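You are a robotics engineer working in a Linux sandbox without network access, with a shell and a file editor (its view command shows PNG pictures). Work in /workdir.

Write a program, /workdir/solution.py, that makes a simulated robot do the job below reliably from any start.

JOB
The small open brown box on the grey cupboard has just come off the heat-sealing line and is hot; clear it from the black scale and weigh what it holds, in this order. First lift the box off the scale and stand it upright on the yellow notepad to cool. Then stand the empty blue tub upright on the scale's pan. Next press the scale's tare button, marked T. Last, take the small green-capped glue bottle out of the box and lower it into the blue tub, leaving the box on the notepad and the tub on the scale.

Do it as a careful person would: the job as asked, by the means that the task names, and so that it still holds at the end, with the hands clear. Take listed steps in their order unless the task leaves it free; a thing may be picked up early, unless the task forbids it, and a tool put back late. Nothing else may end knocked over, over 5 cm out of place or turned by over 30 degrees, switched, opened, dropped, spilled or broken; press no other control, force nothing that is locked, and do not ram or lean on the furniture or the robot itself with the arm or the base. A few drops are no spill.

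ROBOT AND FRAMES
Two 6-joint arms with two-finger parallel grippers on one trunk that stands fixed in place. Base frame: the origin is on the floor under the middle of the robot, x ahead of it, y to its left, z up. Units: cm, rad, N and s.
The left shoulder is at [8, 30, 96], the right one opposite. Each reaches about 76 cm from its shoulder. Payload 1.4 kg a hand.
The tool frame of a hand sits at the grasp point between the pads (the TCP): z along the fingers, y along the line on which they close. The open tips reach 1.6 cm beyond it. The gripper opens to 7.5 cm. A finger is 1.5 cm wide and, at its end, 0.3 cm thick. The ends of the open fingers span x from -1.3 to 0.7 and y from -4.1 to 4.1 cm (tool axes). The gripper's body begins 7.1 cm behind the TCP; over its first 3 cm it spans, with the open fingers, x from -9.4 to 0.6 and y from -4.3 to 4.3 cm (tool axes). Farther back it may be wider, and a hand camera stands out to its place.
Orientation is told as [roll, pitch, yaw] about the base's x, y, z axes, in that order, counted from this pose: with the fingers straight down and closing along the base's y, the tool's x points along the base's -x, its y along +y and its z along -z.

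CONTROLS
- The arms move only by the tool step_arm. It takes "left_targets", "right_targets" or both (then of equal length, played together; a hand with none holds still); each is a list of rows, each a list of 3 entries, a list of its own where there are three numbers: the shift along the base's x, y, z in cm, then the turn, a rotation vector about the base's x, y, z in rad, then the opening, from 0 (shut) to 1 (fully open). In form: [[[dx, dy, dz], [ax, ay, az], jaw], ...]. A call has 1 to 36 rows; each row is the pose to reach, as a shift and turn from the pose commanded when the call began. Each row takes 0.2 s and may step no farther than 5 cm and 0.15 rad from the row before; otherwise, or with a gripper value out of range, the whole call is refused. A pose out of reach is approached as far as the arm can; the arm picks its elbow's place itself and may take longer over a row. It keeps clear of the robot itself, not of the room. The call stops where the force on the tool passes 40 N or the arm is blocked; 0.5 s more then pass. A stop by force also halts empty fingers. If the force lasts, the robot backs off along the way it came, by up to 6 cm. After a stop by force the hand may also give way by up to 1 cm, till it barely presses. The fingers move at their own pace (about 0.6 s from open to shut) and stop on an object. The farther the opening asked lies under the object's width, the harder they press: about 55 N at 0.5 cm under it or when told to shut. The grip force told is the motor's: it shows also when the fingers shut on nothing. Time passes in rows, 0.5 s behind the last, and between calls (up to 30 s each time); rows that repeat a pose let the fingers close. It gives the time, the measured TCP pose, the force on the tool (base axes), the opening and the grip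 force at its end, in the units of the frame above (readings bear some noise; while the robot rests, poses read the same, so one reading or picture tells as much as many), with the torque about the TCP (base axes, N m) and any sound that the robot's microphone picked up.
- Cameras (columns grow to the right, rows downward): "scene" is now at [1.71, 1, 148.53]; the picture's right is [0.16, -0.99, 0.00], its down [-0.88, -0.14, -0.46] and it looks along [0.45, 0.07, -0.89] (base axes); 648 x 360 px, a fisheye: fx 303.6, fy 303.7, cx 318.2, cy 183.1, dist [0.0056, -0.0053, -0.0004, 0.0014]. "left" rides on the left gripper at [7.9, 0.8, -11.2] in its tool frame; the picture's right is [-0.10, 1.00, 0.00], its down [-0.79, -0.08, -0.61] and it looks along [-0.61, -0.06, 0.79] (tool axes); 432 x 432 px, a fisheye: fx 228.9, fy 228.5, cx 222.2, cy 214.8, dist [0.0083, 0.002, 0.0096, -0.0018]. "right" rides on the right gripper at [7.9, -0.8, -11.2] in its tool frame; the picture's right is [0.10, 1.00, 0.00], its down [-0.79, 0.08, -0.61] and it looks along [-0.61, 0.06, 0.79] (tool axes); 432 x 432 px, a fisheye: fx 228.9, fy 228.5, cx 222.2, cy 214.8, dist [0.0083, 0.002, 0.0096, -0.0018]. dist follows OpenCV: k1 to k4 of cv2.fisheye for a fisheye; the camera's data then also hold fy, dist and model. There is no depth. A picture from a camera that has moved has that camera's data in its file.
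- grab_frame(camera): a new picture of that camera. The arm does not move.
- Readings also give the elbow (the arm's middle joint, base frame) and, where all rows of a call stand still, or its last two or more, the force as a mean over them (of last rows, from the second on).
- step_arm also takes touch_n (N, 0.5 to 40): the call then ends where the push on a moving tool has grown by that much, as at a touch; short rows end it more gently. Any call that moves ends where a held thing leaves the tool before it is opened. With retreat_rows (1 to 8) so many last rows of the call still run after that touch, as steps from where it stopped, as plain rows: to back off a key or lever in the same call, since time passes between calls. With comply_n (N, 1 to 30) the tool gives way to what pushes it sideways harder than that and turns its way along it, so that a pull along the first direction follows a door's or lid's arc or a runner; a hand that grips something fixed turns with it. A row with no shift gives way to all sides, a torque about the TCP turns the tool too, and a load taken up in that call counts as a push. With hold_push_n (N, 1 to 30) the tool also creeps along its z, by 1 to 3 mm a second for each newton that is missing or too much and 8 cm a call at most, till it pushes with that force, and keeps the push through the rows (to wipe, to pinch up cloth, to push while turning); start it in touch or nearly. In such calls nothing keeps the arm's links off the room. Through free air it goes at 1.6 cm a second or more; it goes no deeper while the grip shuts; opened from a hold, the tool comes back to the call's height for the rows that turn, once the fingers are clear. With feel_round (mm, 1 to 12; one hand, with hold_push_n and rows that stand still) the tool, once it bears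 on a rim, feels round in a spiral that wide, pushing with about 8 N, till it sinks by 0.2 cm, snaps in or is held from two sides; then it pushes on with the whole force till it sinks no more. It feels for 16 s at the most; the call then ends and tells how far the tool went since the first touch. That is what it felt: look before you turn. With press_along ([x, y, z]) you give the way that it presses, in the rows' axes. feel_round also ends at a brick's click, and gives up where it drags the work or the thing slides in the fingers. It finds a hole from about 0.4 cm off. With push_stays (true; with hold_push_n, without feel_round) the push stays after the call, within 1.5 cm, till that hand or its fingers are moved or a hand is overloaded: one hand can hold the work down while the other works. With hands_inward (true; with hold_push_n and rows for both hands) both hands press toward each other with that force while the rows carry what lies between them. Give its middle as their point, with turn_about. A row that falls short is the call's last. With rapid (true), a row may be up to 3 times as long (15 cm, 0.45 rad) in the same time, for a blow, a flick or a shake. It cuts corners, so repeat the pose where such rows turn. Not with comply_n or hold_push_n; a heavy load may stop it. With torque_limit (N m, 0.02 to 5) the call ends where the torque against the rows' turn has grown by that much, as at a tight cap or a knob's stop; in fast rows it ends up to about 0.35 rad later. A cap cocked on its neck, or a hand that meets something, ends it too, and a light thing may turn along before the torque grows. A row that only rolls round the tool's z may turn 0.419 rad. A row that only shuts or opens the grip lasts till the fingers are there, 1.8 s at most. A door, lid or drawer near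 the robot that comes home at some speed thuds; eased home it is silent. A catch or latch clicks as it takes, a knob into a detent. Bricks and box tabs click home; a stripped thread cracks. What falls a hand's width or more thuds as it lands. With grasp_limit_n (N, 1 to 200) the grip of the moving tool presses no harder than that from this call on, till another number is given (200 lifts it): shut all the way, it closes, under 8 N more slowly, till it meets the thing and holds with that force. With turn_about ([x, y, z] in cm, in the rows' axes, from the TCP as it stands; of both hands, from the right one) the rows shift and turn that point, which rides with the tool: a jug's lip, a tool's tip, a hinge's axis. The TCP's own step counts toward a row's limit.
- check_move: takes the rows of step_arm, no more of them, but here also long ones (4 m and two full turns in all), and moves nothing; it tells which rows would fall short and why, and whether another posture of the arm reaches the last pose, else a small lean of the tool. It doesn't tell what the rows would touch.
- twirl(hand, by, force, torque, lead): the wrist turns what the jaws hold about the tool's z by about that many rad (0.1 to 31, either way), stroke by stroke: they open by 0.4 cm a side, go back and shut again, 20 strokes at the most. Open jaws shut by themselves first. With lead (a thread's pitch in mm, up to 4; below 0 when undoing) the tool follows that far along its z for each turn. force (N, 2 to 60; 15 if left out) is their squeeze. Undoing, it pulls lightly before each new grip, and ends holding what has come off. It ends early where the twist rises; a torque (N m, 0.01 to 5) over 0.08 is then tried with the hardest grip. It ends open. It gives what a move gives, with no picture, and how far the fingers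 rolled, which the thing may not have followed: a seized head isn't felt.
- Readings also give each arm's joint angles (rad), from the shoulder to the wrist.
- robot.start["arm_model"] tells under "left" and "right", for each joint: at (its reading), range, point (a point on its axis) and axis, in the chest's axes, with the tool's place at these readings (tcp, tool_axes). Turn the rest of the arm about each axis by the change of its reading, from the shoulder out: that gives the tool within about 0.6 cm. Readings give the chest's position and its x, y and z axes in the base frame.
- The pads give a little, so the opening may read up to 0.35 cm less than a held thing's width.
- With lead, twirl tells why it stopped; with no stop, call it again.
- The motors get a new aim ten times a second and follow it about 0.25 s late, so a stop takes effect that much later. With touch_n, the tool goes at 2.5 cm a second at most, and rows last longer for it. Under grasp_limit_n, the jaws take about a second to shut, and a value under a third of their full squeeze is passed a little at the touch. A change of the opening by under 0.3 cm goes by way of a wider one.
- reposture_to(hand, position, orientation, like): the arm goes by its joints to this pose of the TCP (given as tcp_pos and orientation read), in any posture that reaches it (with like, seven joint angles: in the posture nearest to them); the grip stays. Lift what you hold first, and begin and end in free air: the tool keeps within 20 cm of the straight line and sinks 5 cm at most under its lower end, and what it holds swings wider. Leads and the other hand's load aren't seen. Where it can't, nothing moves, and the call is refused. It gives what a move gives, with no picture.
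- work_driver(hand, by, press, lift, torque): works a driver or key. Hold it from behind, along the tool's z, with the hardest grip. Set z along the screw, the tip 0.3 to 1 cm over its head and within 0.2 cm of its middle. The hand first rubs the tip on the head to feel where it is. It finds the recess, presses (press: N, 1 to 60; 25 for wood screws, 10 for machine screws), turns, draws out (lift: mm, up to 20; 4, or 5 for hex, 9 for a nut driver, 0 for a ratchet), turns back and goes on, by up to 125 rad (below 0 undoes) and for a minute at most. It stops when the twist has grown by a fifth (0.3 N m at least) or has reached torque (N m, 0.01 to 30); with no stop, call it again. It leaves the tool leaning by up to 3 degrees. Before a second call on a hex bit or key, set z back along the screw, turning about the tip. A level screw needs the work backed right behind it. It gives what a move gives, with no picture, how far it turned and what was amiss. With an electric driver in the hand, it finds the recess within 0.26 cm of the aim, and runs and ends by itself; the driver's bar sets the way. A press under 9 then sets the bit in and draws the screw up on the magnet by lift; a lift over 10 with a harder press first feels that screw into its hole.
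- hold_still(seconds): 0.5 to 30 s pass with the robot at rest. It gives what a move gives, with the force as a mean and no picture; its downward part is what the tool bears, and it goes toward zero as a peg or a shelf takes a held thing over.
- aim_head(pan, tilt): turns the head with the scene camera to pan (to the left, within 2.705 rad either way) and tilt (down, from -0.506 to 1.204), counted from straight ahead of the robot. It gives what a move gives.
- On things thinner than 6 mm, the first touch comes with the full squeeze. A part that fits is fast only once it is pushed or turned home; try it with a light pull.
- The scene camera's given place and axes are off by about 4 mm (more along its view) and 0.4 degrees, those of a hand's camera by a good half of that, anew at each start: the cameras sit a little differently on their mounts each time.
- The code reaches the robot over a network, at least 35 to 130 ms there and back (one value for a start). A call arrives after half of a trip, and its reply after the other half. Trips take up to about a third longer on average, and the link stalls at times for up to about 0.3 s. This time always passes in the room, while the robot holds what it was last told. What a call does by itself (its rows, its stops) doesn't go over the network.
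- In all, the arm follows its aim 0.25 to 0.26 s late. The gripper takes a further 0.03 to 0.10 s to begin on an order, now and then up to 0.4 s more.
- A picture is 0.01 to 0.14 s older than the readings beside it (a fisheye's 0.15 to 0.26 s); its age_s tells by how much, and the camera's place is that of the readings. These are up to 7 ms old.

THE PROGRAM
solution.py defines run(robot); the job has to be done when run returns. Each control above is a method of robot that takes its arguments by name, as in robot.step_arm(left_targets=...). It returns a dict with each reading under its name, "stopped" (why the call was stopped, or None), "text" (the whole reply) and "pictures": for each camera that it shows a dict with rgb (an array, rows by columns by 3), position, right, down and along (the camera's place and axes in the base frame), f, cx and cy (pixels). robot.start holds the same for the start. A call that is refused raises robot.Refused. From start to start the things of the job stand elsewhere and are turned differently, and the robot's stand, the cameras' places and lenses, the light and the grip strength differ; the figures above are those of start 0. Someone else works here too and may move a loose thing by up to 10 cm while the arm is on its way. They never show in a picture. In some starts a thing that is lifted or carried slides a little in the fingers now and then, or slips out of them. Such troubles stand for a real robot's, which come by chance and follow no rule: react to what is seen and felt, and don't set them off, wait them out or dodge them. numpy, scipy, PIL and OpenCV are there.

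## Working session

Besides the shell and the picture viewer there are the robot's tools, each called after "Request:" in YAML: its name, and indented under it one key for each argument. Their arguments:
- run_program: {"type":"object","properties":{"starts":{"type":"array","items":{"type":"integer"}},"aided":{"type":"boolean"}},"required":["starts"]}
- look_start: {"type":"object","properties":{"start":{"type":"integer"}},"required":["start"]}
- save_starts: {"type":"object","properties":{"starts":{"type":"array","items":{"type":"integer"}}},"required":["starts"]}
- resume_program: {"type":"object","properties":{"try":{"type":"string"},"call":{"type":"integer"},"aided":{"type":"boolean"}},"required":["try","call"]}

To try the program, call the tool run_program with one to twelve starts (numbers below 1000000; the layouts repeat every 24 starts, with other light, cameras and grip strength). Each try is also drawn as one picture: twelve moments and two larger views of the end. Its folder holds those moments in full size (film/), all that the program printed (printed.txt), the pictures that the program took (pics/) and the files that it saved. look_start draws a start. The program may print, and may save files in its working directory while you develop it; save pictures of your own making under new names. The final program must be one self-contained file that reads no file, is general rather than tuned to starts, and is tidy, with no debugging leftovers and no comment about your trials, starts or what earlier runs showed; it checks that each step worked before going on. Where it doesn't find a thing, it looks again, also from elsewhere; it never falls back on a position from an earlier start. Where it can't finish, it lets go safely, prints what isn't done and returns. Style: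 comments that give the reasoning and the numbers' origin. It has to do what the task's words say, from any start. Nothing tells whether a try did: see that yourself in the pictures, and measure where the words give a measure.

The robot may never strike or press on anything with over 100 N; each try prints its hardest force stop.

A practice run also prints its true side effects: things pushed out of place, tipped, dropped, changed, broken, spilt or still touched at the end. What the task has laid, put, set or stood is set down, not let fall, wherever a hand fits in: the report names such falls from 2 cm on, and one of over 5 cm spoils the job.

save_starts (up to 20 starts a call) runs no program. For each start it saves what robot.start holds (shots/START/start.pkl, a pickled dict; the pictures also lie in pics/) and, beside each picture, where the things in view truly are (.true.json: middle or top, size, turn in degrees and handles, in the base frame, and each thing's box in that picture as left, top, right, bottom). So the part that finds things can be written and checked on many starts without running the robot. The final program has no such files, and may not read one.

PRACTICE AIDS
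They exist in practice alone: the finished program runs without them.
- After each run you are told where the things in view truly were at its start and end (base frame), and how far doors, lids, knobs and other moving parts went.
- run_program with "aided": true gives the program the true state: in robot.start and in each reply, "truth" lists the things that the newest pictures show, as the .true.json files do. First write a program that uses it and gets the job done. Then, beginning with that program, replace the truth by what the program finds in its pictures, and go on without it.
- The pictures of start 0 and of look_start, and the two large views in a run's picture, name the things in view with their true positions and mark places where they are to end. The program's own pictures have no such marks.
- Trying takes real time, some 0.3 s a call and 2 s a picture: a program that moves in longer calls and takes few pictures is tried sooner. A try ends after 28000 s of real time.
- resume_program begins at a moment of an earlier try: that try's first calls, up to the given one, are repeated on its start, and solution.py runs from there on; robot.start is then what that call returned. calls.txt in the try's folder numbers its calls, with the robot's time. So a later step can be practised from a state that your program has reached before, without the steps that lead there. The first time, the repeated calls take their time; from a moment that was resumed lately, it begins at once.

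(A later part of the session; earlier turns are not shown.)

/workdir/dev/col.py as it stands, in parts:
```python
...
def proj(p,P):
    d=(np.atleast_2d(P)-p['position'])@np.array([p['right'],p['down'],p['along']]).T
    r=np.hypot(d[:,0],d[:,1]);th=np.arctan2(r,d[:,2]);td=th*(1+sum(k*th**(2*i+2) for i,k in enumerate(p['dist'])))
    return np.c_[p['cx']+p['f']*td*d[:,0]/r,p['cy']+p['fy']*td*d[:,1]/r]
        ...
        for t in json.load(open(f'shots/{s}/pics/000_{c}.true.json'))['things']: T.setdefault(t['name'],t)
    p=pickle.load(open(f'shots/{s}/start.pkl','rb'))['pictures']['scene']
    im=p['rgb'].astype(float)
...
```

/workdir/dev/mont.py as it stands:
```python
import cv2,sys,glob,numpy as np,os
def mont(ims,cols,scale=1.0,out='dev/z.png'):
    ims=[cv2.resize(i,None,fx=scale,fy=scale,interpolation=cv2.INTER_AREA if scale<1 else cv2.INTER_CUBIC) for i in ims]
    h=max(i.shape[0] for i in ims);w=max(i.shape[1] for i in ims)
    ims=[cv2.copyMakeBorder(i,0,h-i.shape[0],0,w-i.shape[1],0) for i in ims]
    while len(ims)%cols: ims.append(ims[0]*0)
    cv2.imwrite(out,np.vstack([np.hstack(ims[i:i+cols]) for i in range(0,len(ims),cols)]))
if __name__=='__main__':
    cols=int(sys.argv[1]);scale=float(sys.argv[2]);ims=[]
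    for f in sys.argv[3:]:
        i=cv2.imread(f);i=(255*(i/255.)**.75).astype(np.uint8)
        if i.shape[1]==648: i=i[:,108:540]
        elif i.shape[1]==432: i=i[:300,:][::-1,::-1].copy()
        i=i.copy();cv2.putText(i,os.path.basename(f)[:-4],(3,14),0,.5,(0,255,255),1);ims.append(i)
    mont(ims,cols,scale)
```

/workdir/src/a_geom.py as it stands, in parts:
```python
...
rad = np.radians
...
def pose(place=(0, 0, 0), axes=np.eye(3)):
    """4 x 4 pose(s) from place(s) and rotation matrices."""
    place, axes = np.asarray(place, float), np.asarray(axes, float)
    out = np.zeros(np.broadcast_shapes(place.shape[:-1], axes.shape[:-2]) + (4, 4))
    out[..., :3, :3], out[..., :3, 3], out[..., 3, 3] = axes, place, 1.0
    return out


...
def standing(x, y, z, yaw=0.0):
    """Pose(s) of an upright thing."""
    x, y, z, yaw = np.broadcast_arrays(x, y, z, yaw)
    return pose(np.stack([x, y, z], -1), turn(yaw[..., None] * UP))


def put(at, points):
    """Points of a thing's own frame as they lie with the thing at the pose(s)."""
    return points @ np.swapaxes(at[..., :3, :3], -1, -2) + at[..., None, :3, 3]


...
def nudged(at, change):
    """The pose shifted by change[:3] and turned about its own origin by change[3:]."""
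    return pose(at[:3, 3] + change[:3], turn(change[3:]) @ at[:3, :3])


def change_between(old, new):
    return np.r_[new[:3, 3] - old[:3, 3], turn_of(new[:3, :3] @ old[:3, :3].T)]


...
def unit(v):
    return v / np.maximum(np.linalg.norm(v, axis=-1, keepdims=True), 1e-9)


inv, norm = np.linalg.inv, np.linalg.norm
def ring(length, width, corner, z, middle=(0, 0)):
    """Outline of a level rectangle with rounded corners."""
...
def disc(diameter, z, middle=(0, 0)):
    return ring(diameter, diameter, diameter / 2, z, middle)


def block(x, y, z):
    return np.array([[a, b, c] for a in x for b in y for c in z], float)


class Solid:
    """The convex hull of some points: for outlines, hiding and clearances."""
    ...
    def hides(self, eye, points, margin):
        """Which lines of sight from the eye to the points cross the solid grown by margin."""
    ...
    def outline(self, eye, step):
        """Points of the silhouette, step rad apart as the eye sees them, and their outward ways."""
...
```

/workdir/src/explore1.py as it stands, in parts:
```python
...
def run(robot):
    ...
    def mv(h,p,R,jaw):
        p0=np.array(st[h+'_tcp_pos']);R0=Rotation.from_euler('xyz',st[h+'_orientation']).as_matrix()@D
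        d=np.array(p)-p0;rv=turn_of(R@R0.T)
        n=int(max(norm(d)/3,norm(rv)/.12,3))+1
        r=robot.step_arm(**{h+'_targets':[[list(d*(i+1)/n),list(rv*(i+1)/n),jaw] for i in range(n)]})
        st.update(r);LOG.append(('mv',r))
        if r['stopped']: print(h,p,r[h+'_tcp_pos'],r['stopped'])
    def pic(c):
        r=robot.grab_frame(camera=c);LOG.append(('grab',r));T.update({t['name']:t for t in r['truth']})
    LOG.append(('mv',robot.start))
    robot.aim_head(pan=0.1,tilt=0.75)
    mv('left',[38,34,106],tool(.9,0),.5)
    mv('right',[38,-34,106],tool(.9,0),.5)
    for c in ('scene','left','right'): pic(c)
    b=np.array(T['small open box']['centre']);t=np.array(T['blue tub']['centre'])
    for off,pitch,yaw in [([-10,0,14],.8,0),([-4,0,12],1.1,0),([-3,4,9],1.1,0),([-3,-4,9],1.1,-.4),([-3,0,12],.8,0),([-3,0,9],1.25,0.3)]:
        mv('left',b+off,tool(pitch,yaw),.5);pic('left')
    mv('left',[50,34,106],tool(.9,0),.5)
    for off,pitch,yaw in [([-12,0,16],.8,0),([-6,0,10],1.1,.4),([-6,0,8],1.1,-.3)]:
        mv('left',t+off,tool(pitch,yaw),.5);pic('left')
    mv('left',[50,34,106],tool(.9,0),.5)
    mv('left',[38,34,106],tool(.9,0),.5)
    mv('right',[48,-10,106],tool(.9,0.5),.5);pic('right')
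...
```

View /workdir/dev/z.png

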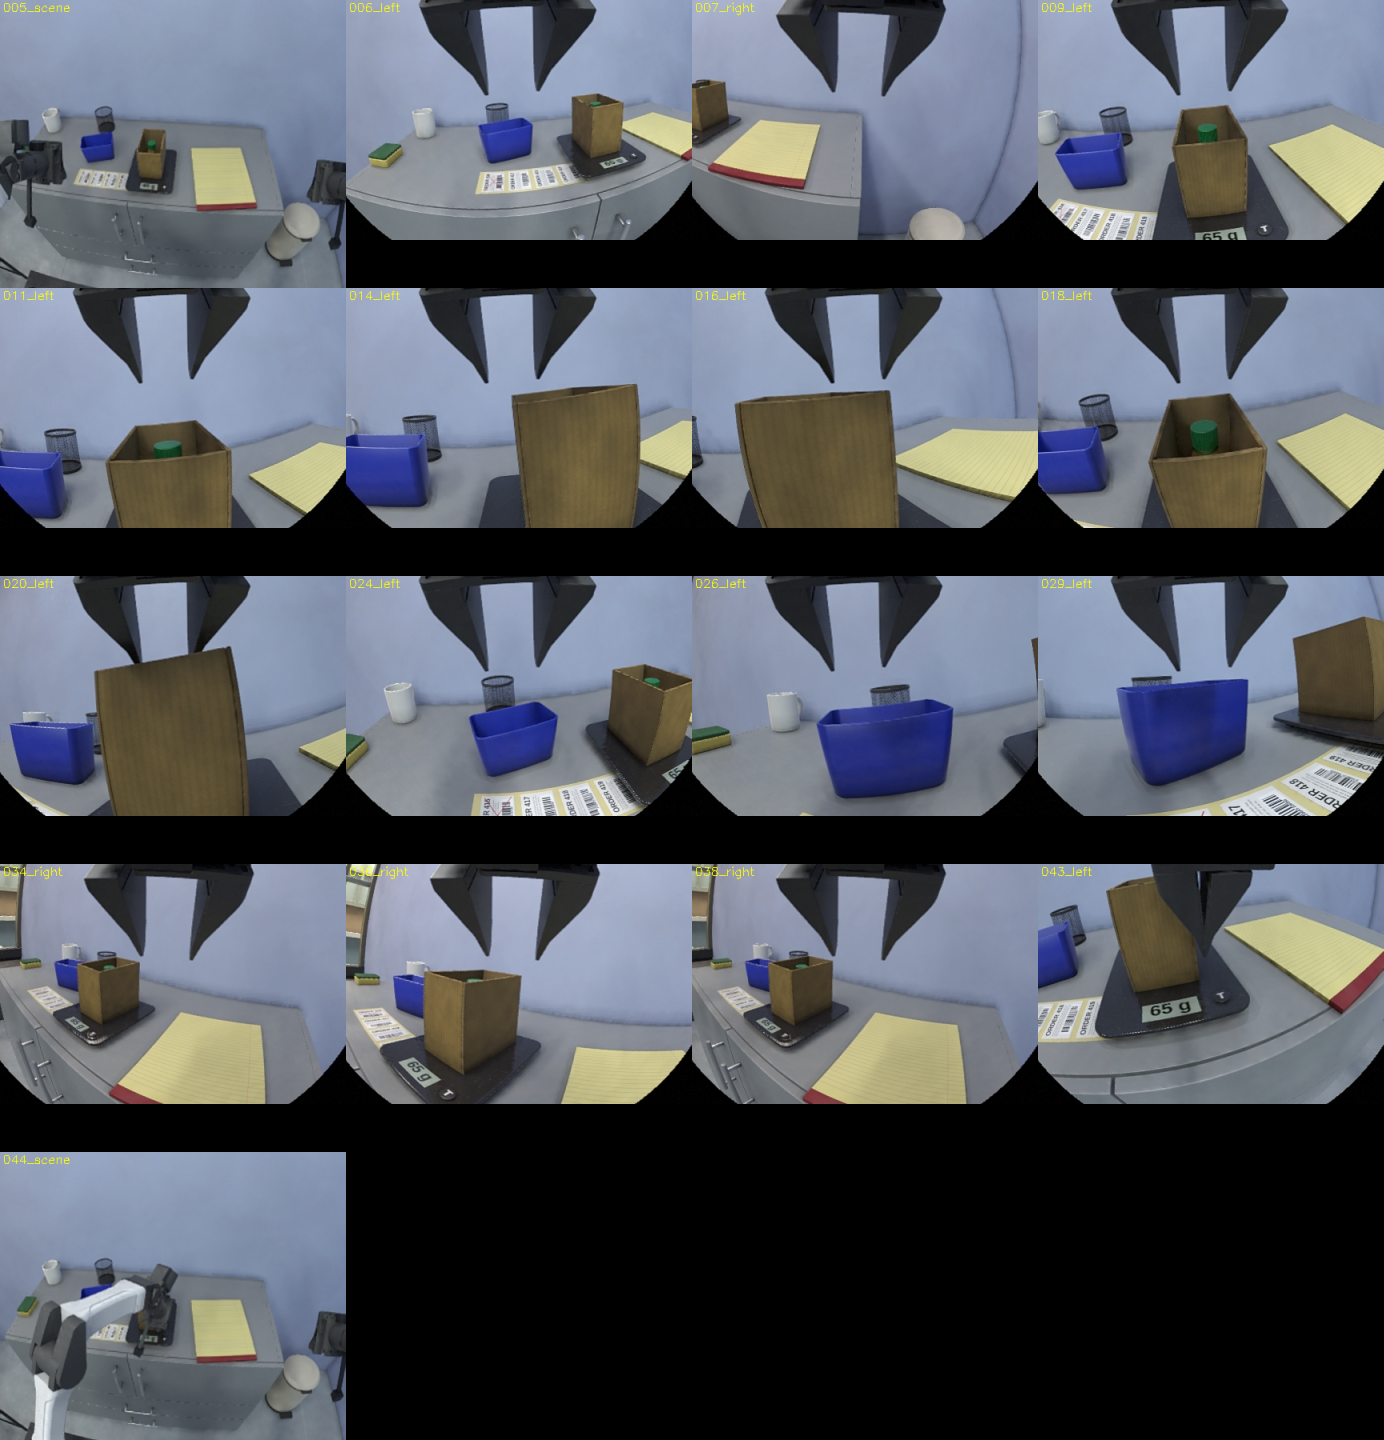

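```bash
cd /workdir; cat > src/b_things.py <<'E'


# ------------------------------------------------------------------ the things
# Shapes in cm, measured on the things themselves. Each frame sits in the middle of the
# thing's foot, with x along its long side.

TABLE = 82.0                                # the cupboard's top above the floor
BOX_SIZE, BOX_WALL = (13.0, 8.2, 12.2), 0.3
TUB_SIZE, TUB_FOOT, TUB_FLOOR = (13.0, 7.8, 8.8), (11.6, 6.4), 0.4
PAD_SIZE = (29.7, 21.0, 0.8)
SCALE_SIZE = (22.0, 17.0, 1.8)              # x leads from the display to the pan
PAN_MIDDLE, PAN_SIZE = 1.8, (14.0, 14.6)
BUTTON = np.array([-8.6, -5.5, 2.1])        # top of the T key
DISPLAY = np.array([-8.6, 0.0, 1.85])
DISPLAY_SIZE = (3.0, 6.6)
BOTTLE_HEIGHT, BOTTLE_WIDTH, CAP_HEIGHT, CAP_WIDTH = 11.0, 3.2, 2.2, 2.7

SHAPES = {
    "box": Solid(ring(*BOX_SIZE[:2], 0, 0), ring(*BOX_SIZE[:2], 0, BOX_SIZE[2])),
    "tub": Solid(ring(*TUB_FOOT, 1.0, 0), ring(*TUB_SIZE[:2], 1.0, TUB_SIZE[2])),
    "pad": Solid(ring(*PAD_SIZE[:2], 0, 0), ring(*PAD_SIZE[:2], 0, PAD_SIZE[2])),
    "scale": Solid(ring(*SCALE_SIZE[:2], 2.0, 0.5), ring(*SCALE_SIZE[:2], 2.0, SCALE_SIZE[2])),
    "display": Solid(*(ring(*DISPLAY_SIZE, 0, DISPLAY[2] - d, DISPLAY) for d in (0, 0.02))),
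    "cap": Solid(disc(CAP_WIDTH, BOTTLE_HEIGHT - CAP_HEIGHT), disc(CAP_WIDTH, BOTTLE_HEIGHT)),
}
E
cat > src/c_vision.py <<'E'


# ------------------------------------------------------------------ seeing

class Body:
    """A pose that pictures may correct, counted from a parent body if it has one."""

    def __init__(self, at, spread=(0,) * 6, parent=None):
        self.at, self.prior, self.parent = at, at, parent
        self.spread = np.array(spread, float)

    def world(self):
        return self.parent.world() @ self.at if self.parent else self.at


class View:
    """One fisheye picture, split into the things' colours."""

    def __init__(self, picture, body):
        self.picture, self.body = picture, body
        self.rgb = picture["rgb"].astype(np.float32)
        self.height, self.width = self.rgb.shape[:2]

    def pixels(self, points):
        at = self.body.world()
        local = (points - at[:3, 3]) @ at[:3, :3]
        off = np.maximum(np.hypot(local[..., 0], local[..., 1]), 1e-9)
        angle = np.arctan2(off, local[..., 2])
        scale = angle * self.stretch(np.minimum(angle, 1.3)) / off
        p = self.picture
        return np.stack([p["cx"] + p["f"] * scale * local[..., 0],
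                         p["cy"] + p["fy"] * scale * local[..., 1]], -1)

    def stretch(self, angle):
        return 1 + sum(k * angle ** (2 * i + 2) for i, k in enumerate(self.picture["dist"]))

    def rays(self, pixels):
        p = self.picture
        flat = (np.asarray(pixels, float) - [p["cx"], p["cy"]]) / [p["f"], p["fy"]]
        size = norm(flat, axis=-1, keepdims=True)
        angle = size / self.stretch(size / self.stretch(size))
        local = np.concatenate([unit(flat) * np.sin(angle), np.cos(angle)], -1)
        return local @ self.body.world()[:3, :3].T

    def eye(self):
        return self.body.world()[:3, 3]

    def on_level(self, pixels, z):
        """Where the pixels' rays meet the height z."""
        rays = self.rays(pixels)
        return self.eye() + rays * (z - self.eye()[2]) / np.minimum(rays[..., 2:], -1e-3)

    def shows(self, pixels, border=3):
        """Inside the frame and the lens's circle, which ends about 1.08 rad off the axis."""
        p = self.picture
        inside = (pixels >= border).all(-1) & (pixels < np.array([self.width, self.height]) - border).all(-1)
        return inside & (norm(pixels - [p["cx"], p["cy"]], axis=-1) < 1.04 * p["f"] - border)

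    @staticmethod
    def sample(image, pixels):
        maps = pixels.astype(np.float32)
        return cv2.remap(image, maps if maps.ndim == 3 else maps[None], None, cv2.INTER_LINEAR)[
            slice(None) if maps.ndim == 3 else 0]

    def split_colours(self, grey):
        """Colours are told as multiples of the cupboard's grey, which takes out light and cast."""
        spots = self.pixels(block(np.arange(54, 88, 1.0), np.arange(-35, 50, 1.0), [TABLE]))
        seen = self.sample(self.rgb, spots)[self.shows(spots)]
        seen = seen[(seen.min(1) > 0.62 * seen.max(1)) & (seen.min(1) > 45) & (seen[:, 2] > 0.85 * seen[:, 0])]
        self.grey = np.median(seen, 0) if len(seen) > 60 else grey
        r, g, b = np.moveaxis(cv2.GaussianBlur(self.rgb, (0, 0), 0.6) / self.grey, -1, 0)
        yellow = (b < 0.8 * g) & (g > 0.85 * r) & (g < 1.15 * r) & (r > 0.45)
        red = (g < 0.5 * r) & (b < 0.55 * r) & (r > 0.4) & (b > 0.7 * g)
        brown = (b < 0.62 * r - 0.01) & (g < 0.88 * r) & (g > 0.5 * r) & (b < 0.85 * g) & ~yellow
        masks = {
            "box": brown,
            "tub": (b > 1.6 * g + 0.04) & (b > 1.6 * r + 0.04),
            "pad": yellow | red,
            "cap": (g > 1.45 * r + 0.03) & (g > 1.15 * b),
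            "scale": (np.maximum(np.maximum(r, g), b) < 0.62) & (b > 0.55 * r) & (b < 1.6 * g + 0.04),
            "display": (g > 0.95) & (g > 0.98 * r) & (g > 1.03 * b) & (b > 0.7 * g),
        }
        self.masks = {name: mask.astype(np.float32) for name, mask in masks.items()}


def outline_in(view, name, body, screens, margin):
    """The unhidden outline: points of the body's frame, their pixels and outward ways there."""
    at, eye = body.world(), view.eye()
    points, out = SHAPES[name].outline(put(inv(at), eye[None])[0], 2.5 / view.picture["f"])
    if not len(points):
        return points, points[:, :2], points[:, :2]
    world = put(at, points)
    pixels = view.pixels(world)
    ways = unit(view.pixels(world + 0.02 * out @ at[:3, :3].T) - pixels)
    keep = view.shows(pixels)
    for solid, screen in screens:
        if screen is not body:
            local = put(inv(screen.world()), np.vstack([eye, world]))
            keep &= ~solid.hides(local[0], local[1:], margin)
    return points[keep], pixels[keep], ways[keep]


def find_edges(view, name, pixels, ways, reach):
    """How far along each way the thing's colour ends (px), and whether it does within reach."""
    steps = np.arange(-reach - 5, reach + 5.01, 0.5)
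    line = pixels[:, None] + ways[:, None] * steps[None, :, None]
    total = np.cumsum(view.sample(view.masks[name], line), 1)
    drop = (2 * total[:, 9:-10] - total[:, 3:-16] - total[:, 15:-4]) / 6
    drop *= view.shows(line[:, 9:-10], 2)
    best = 9 + np.argmax(drop - 0.3 * np.abs(steps[9:-10]) / reach, 1)
    rows = np.arange(len(pixels))[:, None]
    found = drop[rows[:, 0], best - 9] > 0.55
    # The colour mask is blurred; the edge itself lies where the colour changes fastest.
    colours = view.sample(view.rgb, line)[rows, best[:, None] + np.arange(-6, 8)]
    contrast = colours[:, :3].mean(1) - colours[:, -3:].mean(1)
    slope = np.maximum(-np.diff((colours * contrast[:, None]).sum(2), axis=1), 0)[:, 2:-2] ** 2 + 1e-6
    return steps[best] + 0.25 + (slope * np.arange(-2, 2.1, 0.5)).sum(1) / slope.sum(1), found


def fit(sights, bodies, screens, reaches=(12, 9, 6, 4, 3, 3)):
    """Moves the bodies, within their spreads, until the outlines lie on the pictures' edges.

    sights lists (view, shape name, body). Returns for each sight the number of outline points in
    view and the share of them that lie on an edge.
    """
    free = [(body, k) for body in bodies for k in range(6) if body.spread[k]]
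    spreads = np.array([body.spread[k] for body, k in free])
    for reach in reaches:
        matches, scores = [], []
        for view, name, body in sights:
            points, pixels, ways = outline_in(view, name, body, screens, 0.15 + 0.03 * reach)
            if len(points) < 4:
                scores.append((0, 0.0))
                continue
            offsets, found = find_edges(view, name, pixels, ways, reach)
            scores.append((len(points), np.mean(found & (np.abs(offsets) < 1.5))))
            matches.append((view, body, points[found], (pixels + ways * offsets[:, None])[found], ways[found]))

        def misses():
            return np.concatenate([np.zeros(0)] + [
                ((view.pixels(put(body.world(), points)) - edges) * ways).sum(1)
                for view, body, points, edges, ways in matches])

        for _ in range(2):
            now, slopes = misses(), []
            for body, k in free:
                kept, body.at = body.at, nudged(body.at, 1e-4 * np.eye(6)[k])
                slopes.append((misses() - now) / 1e-4)
                body.at = kept
            slopes = np.array(slopes).T * spreads
            # Neighbouring points share their errors, so each counts as if 1.5 px uncertain.
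            weights = 1 / (1 + (now / (0.3 * reach)) ** 2) ** 2 / 1.5 ** 2
            strayed = np.array([change_between(body.prior, body.at)[k] for body, k in free]) / spreads
            steps = spreads * np.linalg.solve(slopes.T @ (slopes * weights[:, None]) + np.eye(len(free)),
                                              -slopes.T @ (weights * now) - strayed)
            for body in bodies:
                change = np.zeros(6)
                change[[k for b, k in free if b is body]] = [s for s, (b, k) in zip(steps, free) if b is body]
                body.at = nudged(body.at, change)
    return scores
E
cat > dev/lib.py <<'E'
import pickle,sys,os,json,glob
sys.path.insert(0,'/workdir/dev')
from mont import mont
def load(*parts):
    g={}
    exec(compile(''.join(open(f'/workdir/src/{p}.py').read() for p in parts),'sol','exec'),g);return g
E
cat > dev/err.py <<'E'
from lib import *
globals().update(load('a_geom','b_things','c_vision'))
np.set_printoptions(precision=2,suppress=True,linewidth=200)
D=np.diag([-1.,1,-1])
def truth_bodies(T):
    def st(n,z,dy=0): t=T[n];return standing(t['centre'][0],t['centre'][1],z,rad(t['yaw']+dy))
    return dict(box=Body(st('small open box',83.8)),tub=Body(st('blue tub',82),[0,0,0,0,0,.005]),pad=Body(st('notepad',82,90),[0,0,0,0,0,.005]),scale=Body(st('kitchen scale',82,90)))
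def draw(v,sights,screens,s=2):
    im=cv2.resize((255*(v.rgb[:,:,::-1]/255)**.7).astype(np.uint8),None,fx=s,fy=s,interpolation=cv2.INTER_CUBIC)
    for vv,n,b in sights:
        if vv is not v: continue
        pts,px,w=outline_in(v,n,b,screens,.2)
        if len(px)<4: continue
        o,f=find_edges(v,n,px,w,3)
        for p,ok in zip(px,f&(abs(o)<1.5)): cv2.circle(im,tuple(np.round(((p+.5)*s-.5)*4).astype(int)),3,(0,255,0) if ok else (0,0,255),-1,cv2.LINE_AA,2)
    return im
def views(run):
  L=pickle.load(open(f'{run}/log.pkl','rb'));T={}
  for t,r in L:
    for x in r.get('truth',[]): T.setdefault(x['name'],x)
  for t,r in L[1:]:
    if t=='mv': st=r
    for c,p in r['pictures'].items():
        cam=pose(p['position'],np.array([p['right'],p['down'],p['along']]).T)
        B=truth_bodies(T)
        if c=='scene': hand=Body(cam,[.5]*3+[.01]*3);v=View(p,hand)
        else:
            tool=pose(st[c+'_tcp_pos'],Rotation.from_euler('xyz',st[c+'_orientation']).as_matrix()@D)
            hand=Body(tool,[1.5]*3+[.08]*3);v=View(p,Body(inv(tool)@cam,parent=hand))
        v.split_colours(np.array([90,95,100.]))
        yield c,st,v,hand,B
if __name__=='__main__':
 for run in sys.argv[1:]:
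  ims=[]
  for c,st,v,hand,B in views(run):
        sights=[(v,n,b) for n,b in B.items()]+[(v,'display',B['scale'])]
        screens=[(SHAPES[n],b) for n,b in B.items()]
        sc=fit(sights,[hand]+list(B.values()),screens,(30,25,20,16,12,9,6,4,3,3))
        e=change_between(hand.prior,hand.at)
        print(c[:2],hand.prior[:3,3].round(0),'err',e[:3],np.degrees(e[3:]).round(1),'tool',np.degrees(e[3:]@hand.prior[:3,:3]).round(1),' '.join('%d:%.2f'%s for s in sc),v.grey.round())
        i=draw(v,sights,screens,1.25)
        ims.append(i[:330][::-1,::-1] if c!='scene' else i[60:390,135:675])
  mont(ims[:12],3,1)
E
python3 dev/err.py runs/006_start4 runs/006_start9 runs/006_start5
```

```text
sc [  4.   1. 151.] err [-0.21 -0.25 -0.1 ] [0.1 0.3 0.1] tool [-0.3 -0.2  0. ] 49:0.84 55:1.00 108:0.94 74:0.73 26:0.58 [ 87.  96. 105.]
le [ 38.  34. 106.] err [-2.2  -0.21  0.65] [-1.5 -3.1  2.6] tool [-1.1 -3.1 -2.8] 59:0.98 73:1.00 20:0.85 50:0.90 24:0.54 [116. 122. 132.]
ri [ 38. -34. 106.] err [-0.38 -0.08 -0.98] [-0.3  2.5 -1.3] tool [1.2 2.5 0.6] 64:0.95 32:0.62 164:0.98 70:0.74 28:0.57 [105. 115. 123.]
le [ 54.  -2. 104.] err [-0.76 -0.75  1.96] [-3.2 -2.8  1.7] tool [ 0.9 -2.8 -3.5] 123:0.95 78:0.82 71:0.93 72:1.00 26:0.46 [ 92. 102. 113.]
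le [ 61.  -4. 102.] err [-1.77 -0.4   0.74] [-3.1 -2.1  0.9] tool [ 0.7 -2.1 -3.2] 121:1.00 39:0.90 30:1.00 33:1.00 0:0.00 [ 92. 104. 115.]
le [62. -0. 98.] err [-1.7  -0.35  0.4 ] [-2.5 -2.4  1.2] tool [ 0.  -2.4 -2.8] 169:0.98 58:0.52 23:1.00 51:0.84 0:0.00 [ 96. 105. 116.]
le [ 62.  -7. 100.] err [-1.48  0.38  0.43] [-2.5 -1.5  2. ] tool [-1.  -2.4 -2.4] 141:1.00 0:0.00 75:1.00 16:1.00 0:0.00 [ 96. 109. 122.]
le [62. -7. 99.] err [-0.85 -0.35  3.6 ] [-4.6 -4.6  1.5] tool [ 0.4 -5.7 -3.4] 130:1.00 0:0.00 68:1.00 17:1.00 0:0.00 [ 98. 111. 128.]
le [ 62.  -4. 101.] err [-1.57 -0.39  0.34] [-3.2 -3.3  0.5] tool [ 0.7 -2.2 -4. ] 136:0.99 67:0.64 0:0.00 16:1.00 0:0.00 [ 90. 101. 114.]
le [ 62.  27. 103.] err [-1.52 -0.35  1.28] [-1.4 -1.8  2.9] tool [-1.2 -1.9 -3. ] 39:0.97 123:1.00 0:0.00 30:0.90 0:0.00 [ 88.  92. 101.]
le [68. 27. 97.] err [-1.72  0.53  0.63] [-2.7 -3.8 -2.8] tool [ 4.3 -2.4 -2.3] 0:0.00 180:0.78 0:0.00 0:0.00 0:0.00 [ 93.  97. 104.]
le [68. 27. 94.] err [-1.56  0.37  0.09] [-3.  -3.3  1.5] tool [-0.5 -4.  -2.4] 50:0.92 192:0.86 0:0.00 32:0.12 0:0.00 [ 96. 106. 122.]
ri [ 48. -10. 106.] err [-0.18 -0.3  -0.9 ] [-2.5  1.5 -1.7] tool [ 2.3  2.5 -0.2] 92:0.71 60:0.83 60:0.97 110:0.56 48:0.38 [ 98. 103. 110.]
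ri [ 56. -14. 102.] err [ 0.32  0.25 -0.99] [-1.7  2.5 -0.7] tool [0.8 3.  0. ] 121:0.63 36:0.78 0:0.00 69:0.68 49:0.37 [114. 116. 125.]
ri [ 48. -10. 105.] err [-0.1  -0.22 -0.88] [-2.4  1.5 -1.4] tool [ 2.   2.5 -0.2] 94:0.68 60:0.80 66:0.98 113:0.50 49:0.35 [ 97. 101. 108.]
le [ 48.  -6. 100.] err [-1.33 -0.62  1.9 ] [-2.8 -3.1  1.9] tool [ 0.8 -3.6 -2.7] 106:0.94 52:0.65 144:0.99 125:0.86 53:0.00 [101. 115. 128.]
sc [  4.   1. 151.] err [-0.13 -0.22 -0.13] [0.1 0.3 0.1] tool [-0.3 -0.1 -0. ] 48:0.00 55:1.00 108:0.96 74:0.38 26:0.12 [ 93.  98. 111.]
sc [  4.   1. 151.] err [-0.53  0.12 -0.07] [-0.1  0.1  0.2] tool [-0.1 -0.1 -0.2] 48:0.81 56:1.00 106:0.89 68:0.96 25:0.24 [ 88. 104. 119.]
le [ 38.  34. 106.] err [-1.3  -0.5   0.82] [ 1.1 -4.7  1.1] tool [-1.5 -4.7  0.1] 69:0.94 84:0.99 86:0.79 81:0.89 35:0.49 [ 95. 113. 127.]
ri [ 38. -34. 106.] err [-3.24 -0.79  1.06] [-5.4 -2.   1.8] tool [ 1.9 -2.  -5.3] 32:0.88 0:0.00 113:1.00 27:0.33 0:0.00 [102. 123. 141.]
le [ 55.  19. 104.] err [-1.02 -0.18  0.77] [-0.4 -5.4  0.2] tool [ 0.2 -5.4 -0.4] 128:0.91 81:0.62 109:0.97 71:1.00 7:0.00 [ 94. 113. 128.]
le [ 61.  18. 102.] err [-0.98 -0.12  1.35] [-0.4 -4.4  0.6] tool [-0.3 -4.4 -0.6] 113:0.97 36:0.44 68:0.97 12:1.00 0:0.00 [ 82.  98. 112.]
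le [62. 22. 99.] err [-1.05  0.04  1.34] [-0.2 -4.2 -1.1] tool [ 1.1 -4.2  0.3] 139:0.68 65:0.74 26:0.81 33:1.00 0:0.00 [ 90. 107. 121.]
le [62. 15. 98.] err [-0.68  0.15  1.33] [-0.3 -4.2  2.1] tool [-2.5 -4.   0.2] 154:0.99 0:0.00 88:0.86 18:0.83 0:0.00 [100. 119. 136.]
le [ 62.  18. 102.] err [-0.82 -0.06  1.  ] [-0.3 -4.9  0.5] tool [-0.2 -4.9 -0.5] 141:0.97 58:0.41 94:1.00 44:1.00 0:0.00 [ 91. 108. 123.]
le [62. 18. 98.] err [-0.99 -0.13  1.26] [-0.3 -3.8 -0.4] tool [ 0.8 -3.5 -1.1] 166:0.98 68:0.82 30:0.17 24:1.00 0:0.00 [ 91. 108. 124.]
le [ 55.  42. 103.] err [-1.28 -0.31  1.23] [ 1.9 -3.6  1.4] tool [-2.4 -3.6  0.4] 77:0.99 124:0.95 0:0.00 46:0.65 0:0.00 [ 92. 109. 125.]
le [61. 42. 97.] err [-1.17 -0.05  1.27] [ 1.4 -3.4  1.4] tool [-1.2 -3.7 -0.7] 13:0.85 177:0.91 0:0.00 10:0.90 0:0.00 [ 80.  96. 110.]
le [61. 41. 94.] err [-1.01 -0.    1.15] [ 1.5 -3.5  1.5] tool [-2.4 -2.9  1.4] 94:0.77 189:0.85 0:0.00 57:0.14 0:0.00 [ 89. 106. 122.]
ri [ 48. -10. 106.] err [-0.56 -0.24  0.42] [-3.8 -2.9  2.4] tool [ 1.  -0.8 -5.2] 70:0.99 33:0.91 156:0.97 75:0.57 27:0.48 [ 91. 110. 127.]
ri [ 56.   8. 102.] err [-0.25 -0.12  0.09] [-4.2 -3.   2.2] tool [ 0.4 -0.5 -5.6] 118:0.95 48:1.00 52:0.94 69:0.59 46:0.15 [104. 126. 147.]
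ri [ 48.  -9. 106.] err [-0.57  0.07  0.38] [-3.8 -2.9  2.6] tool [ 0.8 -0.7 -5.4] 70:1.00 34:0.94 153:0.97 78:0.64 28:0.43 [108. 130. 149.]
le [53. 14. 92.] err [-0.55 -0.38  0.4 ] [-0.7 -4.4  0.5] tool [-0.4 -4.5 -0.3] 137:0.80 51:0.41 149:0.97 163:0.58 78:0.28 [ 99. 119. 135.]
sc [  4.   1. 151.] err [-0.51  0.04 -0.18] [0.1 0.1 0.1] tool [-0.1 -0.1 -0. ] 48:0.04 56:0.16 106:0.90 68:0.82 25:0.08 [ 89. 104. 120.]
sc [  4.   1. 151.] err [-0.28  0.15  0.23] [0.1 0.  0.4] tool [ 0.  -0.4 -0.1] 48:0.94 56:1.00 116:0.99 71:0.83 25:0.64 [ 89.  96. 103.]
le [ 38.  34. 106.] err [-0.36 -0.59  0.13] [0.6 1.  2. ] tool [-1.9  0.9 -0.9] 70:0.99 84:1.00 62:0.92 79:0.67 34:0.32 [114. 122. 133.]
ri [ 38. -34. 106.] err [-0.25 -0.15 -0.97] [ 1.9  3.8 -2.6] tool [0.8 3.8 3.1] 32:0.94 0:0.00 140:0.99 34:0.56 0:0.00 [112. 116. 123.]
le [ 55.  13. 104.] err [-0.14 -0.    0.03] [ 1.4 -0.1  1.2] tool [-1.9 -0.1  0.2] 133:0.97 102:0.65 105:0.79 83:1.00 31:0.00 [107. 115. 126.]
le [ 61.  13. 103.] err [-0.23 -0.43  0.02] [1.1 0.7 1. ] tool [-1.4  0.7  0.5] 128:0.99 54:0.78 71:0.73 22:1.00 0:0.00 [105. 113. 125.]
le [62. 17. 99.] err [-0.13 -0.32 -0.16] [1.  0.4 1. ] tool [-1.4  0.4  0.5] 150:0.95 79:0.67 34:0.94 45:0.93 0:0.00 [109. 117. 128.]
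le [62. 10. 99.] err [-0.02 -0.05 -0.33] [1.1 0.7 1.8] tool [-1.9  1.1 -0.2] 174:0.99 0:0.00 109:0.83 27:1.00 0:0.00 [110. 119. 132.]
le [ 62.  13. 102.] err [-0.06 -0.31  0.02] [ 1.3 -0.3  0.9] tool [-1.6 -0.3  0.3] 157:0.99 70:0.63 97:0.93 46:1.00 0:0.00 [101. 108. 119.]
le [62. 14. 98.] err [-0.22 -0.07 -0.34] [1.4 0.5 0.8] tool [-1.2  0.1  1.1] 199:0.98 101:0.72 30:0.73 42:1.00 0:0.00 [ 98. 106. 115.]
le [ 57.  36. 103.] err [-0.42 -1.    0.13] [1.1 1.3 3. ] tool [-3.   1.3 -1.2] 65:0.98 128:1.00 0:0.00 48:0.58 0:0.00 [ 99. 106. 116.]
le [63. 36. 97.] err [-0.38 -0.48 -0.14] [0.8 1.3 2.7] tool [-3.   0.9 -0.2] 13:0.85 190:0.92 0:0.00 23:0.65 0:0.00 [ 94. 101. 112.]
le [63. 36. 94.] err [-0.32 -0.42 -0.28] [0.  1.3 2.5] tool [-2.1  1.3 -1.5] 79:1.00 195:0.82 0:0.00 61:0.02 0:0.00 [100. 109. 121.]
ri [ 48. -10. 106.] err [ 0.05 -0.95 -1.06] [-0.6  3.7 -2.6] tool [1.3 3.6 2.5] 76:1.00 36:0.94 134:0.99 83:0.52 31:0.52 [ 99. 102. 109.]
ri [ 56.   3. 102.] err [ 0.16 -1.02 -1.39] [-1.   3.4 -2.5] tool [1.8 3.4 1.9] 117:0.98 42:0.95 76:1.00 90:0.50 53:0.15 [108. 110. 117.]
ri [ 49.  -9. 106.] err [ 0.08 -0.72 -1.06] [-0.5  3.4 -2.4] tool [1.2 3.3 2.4] 77:0.99 37:0.92 130:1.00 87:0.47 32:0.56 [ 95.  98. 105.]
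le [53. 10. 92.] err [-0.07 -0.03 -0.08] [2.  0.1 1.1] tool [-2.2  0.5  0. ] 140:0.67 60:0.63 172:0.87 165:0.78 80:0.00 [105. 113. 121.]
sc [  4.   1. 151.] err [-0.22  0.08  0.19] [ 0.3 -0.   0.2] tool [ 0.  -0.4  0. ] 48:0.17 56:0.36 116:0.99 70:0.59 25:0.12 [ 92.  99. 108.]
```

View /workdir/dev/z.png

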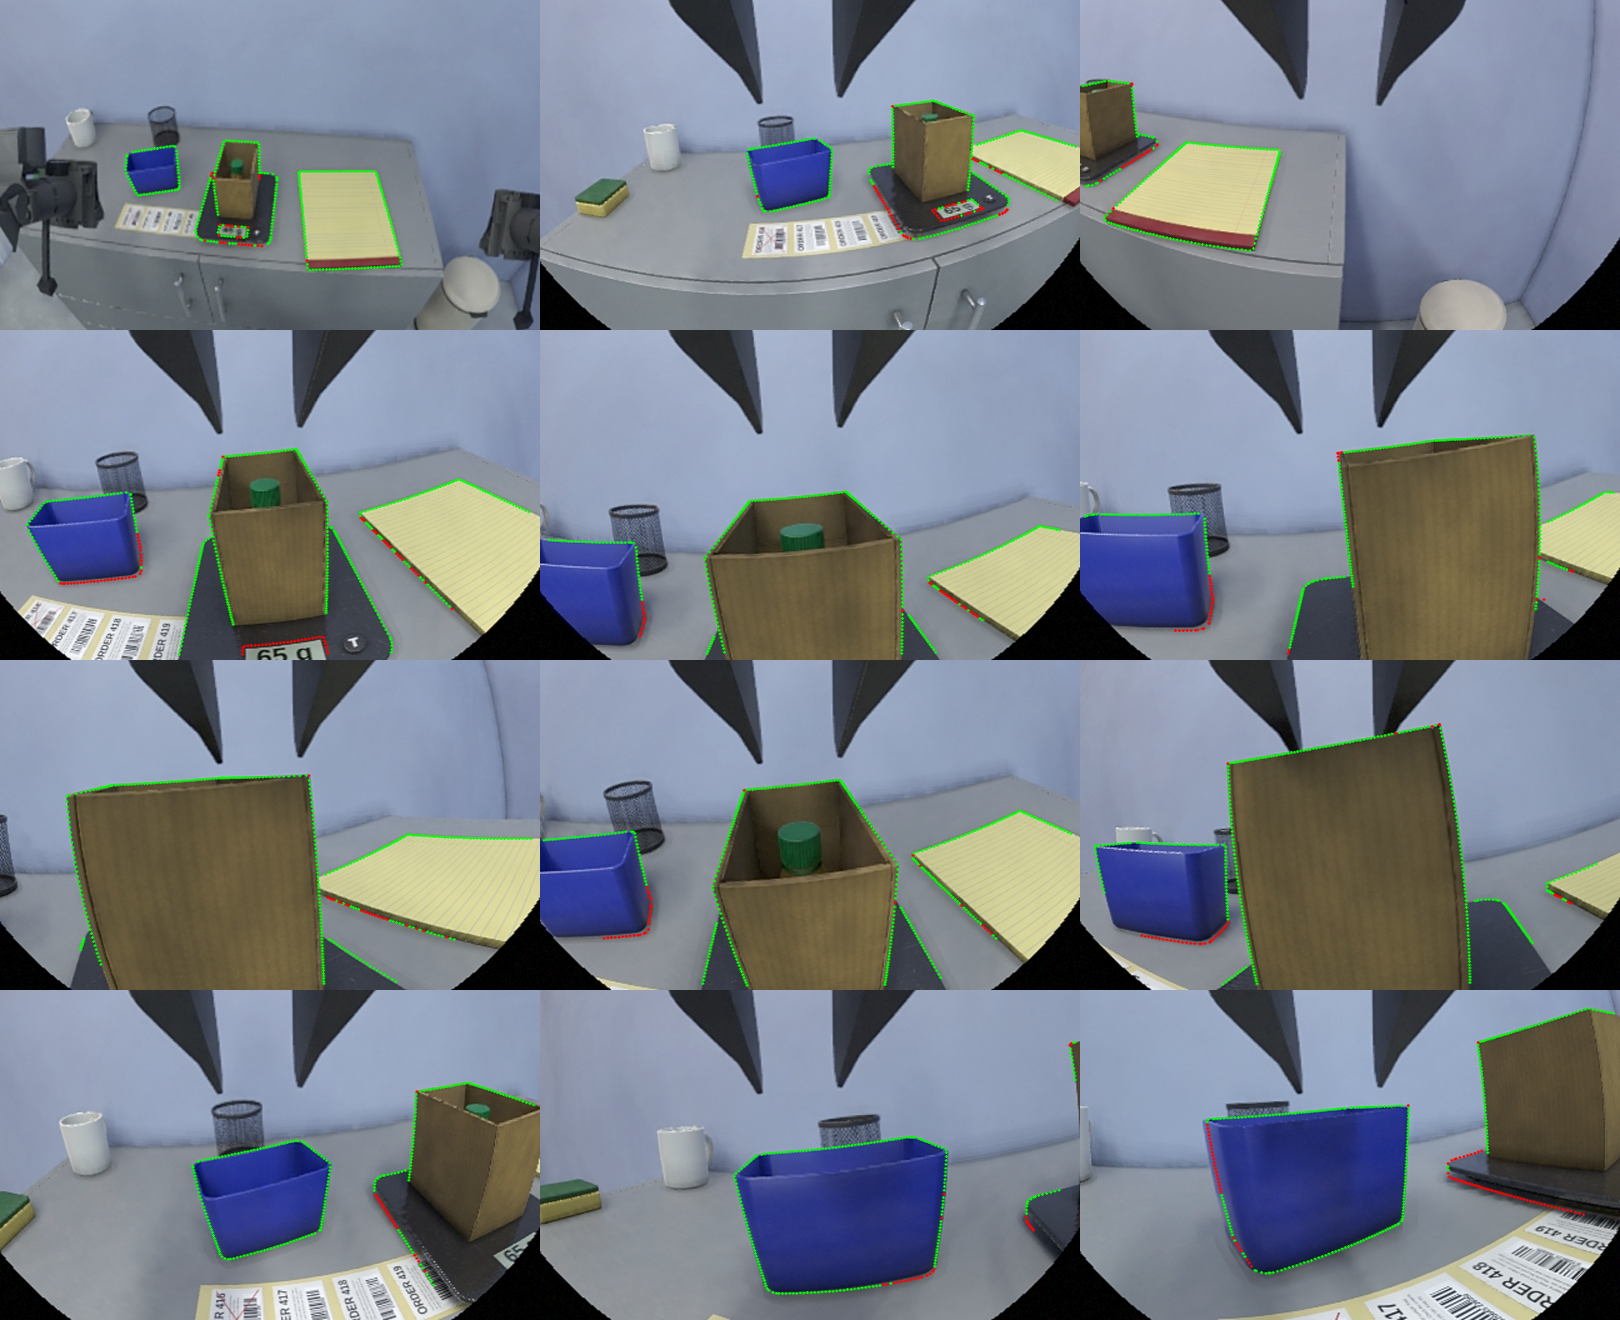

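```bash
cd /workdir; cat > dev/shape.py <<'E'
from err import *
from scipy.optimize import least_squares
V=[]
for run in ['runs/006_start4','runs/006_start9','runs/006_start5']:
    for c,st,v,hand,B in views(run):
        if c!='scene': V.append((v,hand,B))
def mk(n,p):
    if n=='tub': return Solid(ring(p[0]-2*p[6],p[1]-2*p[6],max(p[2]-p[6],.1),0),ring(p[0],p[1],p[2],.5),ring(p[3],p[4],p[5],p[7]))
    if n=='scale': return Solid(ring(p[0],p[1],p[2],p[3]),ring(p[0],p[1],p[2],p[4]),ring(p[0]-p[5],p[1]-p[5],p[2],0))
    if n=='display': return Solid(*(ring(p[0],p[1],0,p[4]-d,p[2:4]) for d in (0,.02)))
    if n=='box': return Solid(ring(p[0],p[1],0,0),ring(p[0],p[1],0,p[2]))
    if n=='pad': return Solid(ring(p[0],p[1],0,0),ring(p[0],p[1],0,p[2]))
P={'tub':[11.4,6.2,1.2,13,7.8,1.2,.2,8.8],'scale':[22,17,2,1.2,1.8,2],'display':[3,6.6,-8.9,0,1.85],'box':[13,8.2,12.2],'pad':[29.7,21,.8]}
for it in range(4):
    for n in P: SHAPES[n]=mk(n,P[n])
    M={n:[] for n in P}
    for v,hand,B in V:
        sights=[(v,n,b) for n,b in B.items()]
        screens=[(SHAPES[n],b) for n,b in B.items()]
        fit(sights,[hand]+list(B.values()),screens,(30,25,20,16,12,9,6,4,3,3) if it==0 else (4,3,3))
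        for _,n,b in sights+[(v,'display',B['scale'])]:
            pts,px,w=outline_in(v,n,b,screens,.3)
            if len(px)<10: continue
            o,f=find_edges(v,n,px,w,6)
            Ti=inv(b.world());eye=put(Ti,v.eye()[None])[0]
            e=(px+w*o[:,None])[f];r=v.rays(e)@Ti[:3,:3].T
            t=v.rays(e+np.c_[-w[f,1],w[f,0]]*.5)@Ti[:3,:3].T
            nn=unit(np.cross(r,t));nn*=np.sign(((v.rays(e+w[f])@Ti[:3,:3].T-r)*nn).sum(1))[:,None]
            if f.sum(): M[n].append((eye,nn,norm(pts[f]-eye,axis=1),pts[f]))
    for n in P:
        def res(p):
            c=mk(n,p).corners
            return np.concatenate([(((c-eye)@nn.T).max(0))/d*229 for eye,nn,d,_ in M[n]]+[(p-np.array(P[n]))*1])
        s=least_squares(res,P[n],loss='cauchy',f_scale=.8,diff_step=1e-3,max_nfev=15)
        print(it,n,s.x,np.median(abs(s.fun)).round(2),np.median(s.fun).round(2))
        if n not in('box','pad'): P[n]=list(s.x)
# rectified top view of the scale's front
ims=[]
for v,hand,B in [V[14],V[29],V[44],V[42]]:
    X,Y=np.meshgrid(np.arange(-5,-12,-.025),np.arange(9,-9,-.025),indexing='ij')
    im=v.sample(v.rgb,v.pixels(put(B['scale'].world(),np.stack([X,Y,X*0+1.85],-1))))
    im=(255*(im[:,:,::-1]/255)**.6).astype(np.uint8).copy()
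    im[::40,::4]=(0,0,255);im[::4,::40]=(0,0,255);ims.append(im)
mont(ims,2)
E
python3 dev/shape.py
```

```text
0 tub [10.43  5.56  0.   12.76  7.73  1.04  0.2   8.74] 0.67 0.11
0 scale [20.83 16.78  1.15  0.42  1.81  1.27] 0.81 0.03
0 display [ 2.26  5.94 -8.73  0.    2.08] 0.68 0.09
0 box [12.7   8.02 12.19] 0.67 0.17
0 pad [28.71 20.26  0.67] 1.22 0.29
1 tub [10.29  5.62  0.   12.75  7.73  1.3   0.46  8.69] 0.61 0.08
1 scale [20.81 16.68  1.16  0.41  1.82  1.01] 0.83 0.02
1 display [ 2.19  5.91 -8.66  0.04  2.06] 0.68 0.07
1 box [12.74  7.98 12.19] 0.65 0.17
1 pad [28.78 20.31  0.66] 1.22 0.32
2 tub [10.28  5.51  0.   12.69  7.78  1.63  0.57  8.66] 0.62 0.01
2 scale [20.73 16.62  1.13  0.38  1.82  0.91] 0.82 0.02
2 display [ 2.2   5.88 -8.63  0.07  2.01] 0.66 0.04
2 box [12.74  7.98 12.18] 0.66 0.18
2 pad [28.81 20.33  0.66] 1.19 0.33
3 tub [10.47  5.44  0.08 12.6   7.9   2.    0.67  8.64] 0.69 0.04
3 scale [20.68 16.58  1.11  0.35  1.83  0.84] 0.85 0.01
3 display [ 2.18  5.84 -8.63  0.09  2.01] 0.65 0.05
3 box [12.74  7.97 12.18] 0.66 0.17
3 pad [28.81 20.34  0.65] 1.18 0.34
```

View /workdir/dev/z.png

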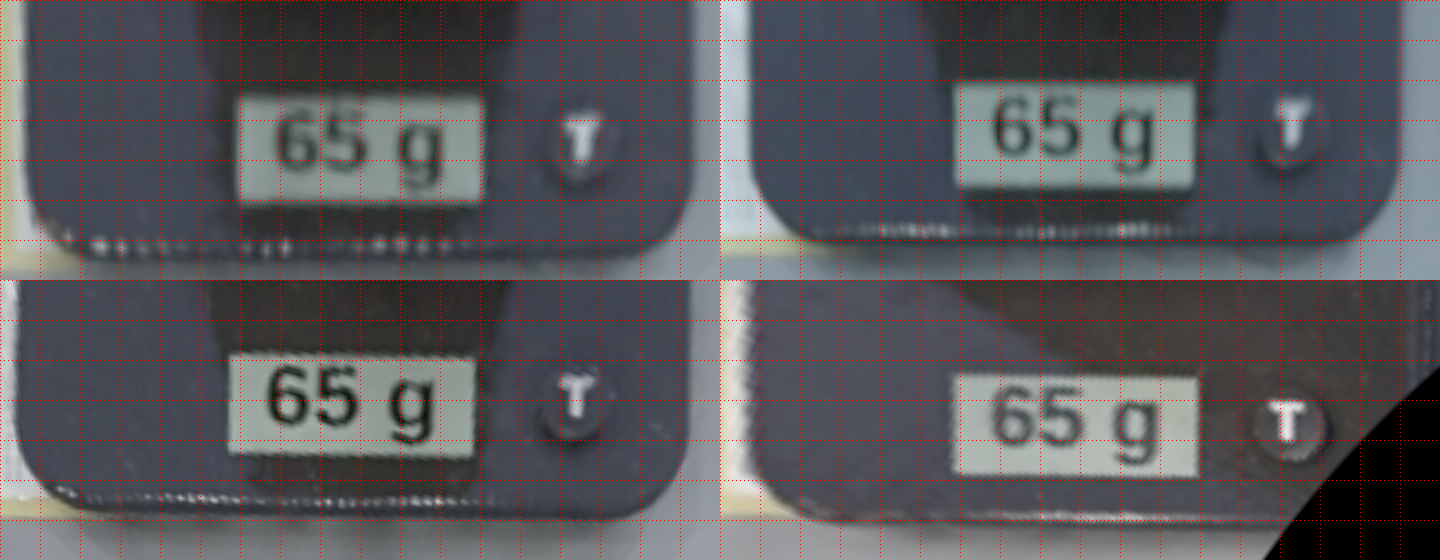

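```bash
cd /workdir; python3 - <<'E'
s=open('dev/shape.py').read()
s=s.replace("M[n].append((eye,nn,norm(pts[f]-eye,axis=1),pts[f]))","M[n].append((eye,r))")
s=s.replace("""            c=mk(n,p).corners
            return np.concatenate([(((c-eye)@nn.T).max(0))/d*229 for eye,nn,d,_ in M[n]]+[(p-np.array(P[n]))*1])""","""            S=mk(n,p);o=[]
            for eye,r in M[n]:
                fc=S.faces[:,:3]@eye+S.faces[:,3]>0
                a,b=np.swapaxes(S.ends[fc[S.sides[:,0]]!=fc[S.sides[:,1]]],0,1)
                out=unit(np.cross(a-eye,b-eye));out*=np.sign(((a-S.corners.mean(0))*out).sum(1))[:,None]
                o.append((r@out.T).max(1)*229)
            return np.concatenate(o+[(p-np.array(P[n]))*2])""")
s=s.replace("[3,6.6,-8.9,0,1.85]","[2.6,6.1,-8.5,0,1.85]")
s=s[:s.index('# rectified')]+"""
ims=[]
for k,(y0,y1,x0,x1) in [(40,(30,200,100,330)),(40,(30,200,0,130)),(42,(0,170,200,400)),(39,(0,170,100,330))]:
    v,hand,B=V[k]
    i=draw(v,[(v,n,b) for n,b in B.items()],[(SHAPES[n],b) for n,b in B.items()],3)
    ims.append(i[y0*3:y1*3,x0*3:x1*3][::-1,::-1])
mont(ims,2)
"""
open('dev/shape.py','w').write(s)
E
python3 dev/shape.py
```

```text
0 tub [11.34  6.6   0.81 12.97  7.73  1.14  0.47  8.79] 0.34 -0.07
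0 scale [20.76 16.84  1.21  0.11  1.91  2.  ] 0.56 0.04
0 display [ 2.4   6.07 -8.76  0.    2.09] 0.6 -0.06
0 box [13.    8.19 12.2 ] 0.22 -0.02
0 pad [29.63 20.95  0.82] 0.18 0.02
1 tub [11.38  6.57  0.81 12.92  7.69  1.03  0.5   8.78] 0.24 -0.04
1 scale [20.84 16.81  1.3   0.06  1.9   2.  ] 0.48 0.02
1 display [ 2.32  6.08 -8.7   0.    2.09] 0.62 -0.0
1 box [13.01  8.18 12.2 ] 0.23 -0.04
1 pad [29.63 20.95  0.82] 0.17 0.01
2 tub [11.36  6.55  0.79 12.91  7.67  1.02  0.51  8.77] 0.22 -0.02
2 scale [20.96 16.81  1.36  0.04  1.89  2.  ] 0.45 0.01
2 display [ 2.36  6.04 -8.71  0.    2.06] 0.46 -0.02
2 box [13.01  8.18 12.2 ] 0.23 -0.04
2 pad [29.63 20.95  0.82] 0.17 0.01
3 tub [11.35  6.52  0.77 12.89  7.66  1.01  0.51  8.77] 0.22 -0.02
3 scale [21.05 16.81  1.4   0.03  1.87  2.  ] 0.43 0.02
3 display [ 2.39  6.03 -8.72  0.    2.03] 0.35 0.01
3 box [13.02  8.17 12.2 ] 0.23 -0.04
3 pad [29.64 20.95  0.82] 0.17 0.01
```

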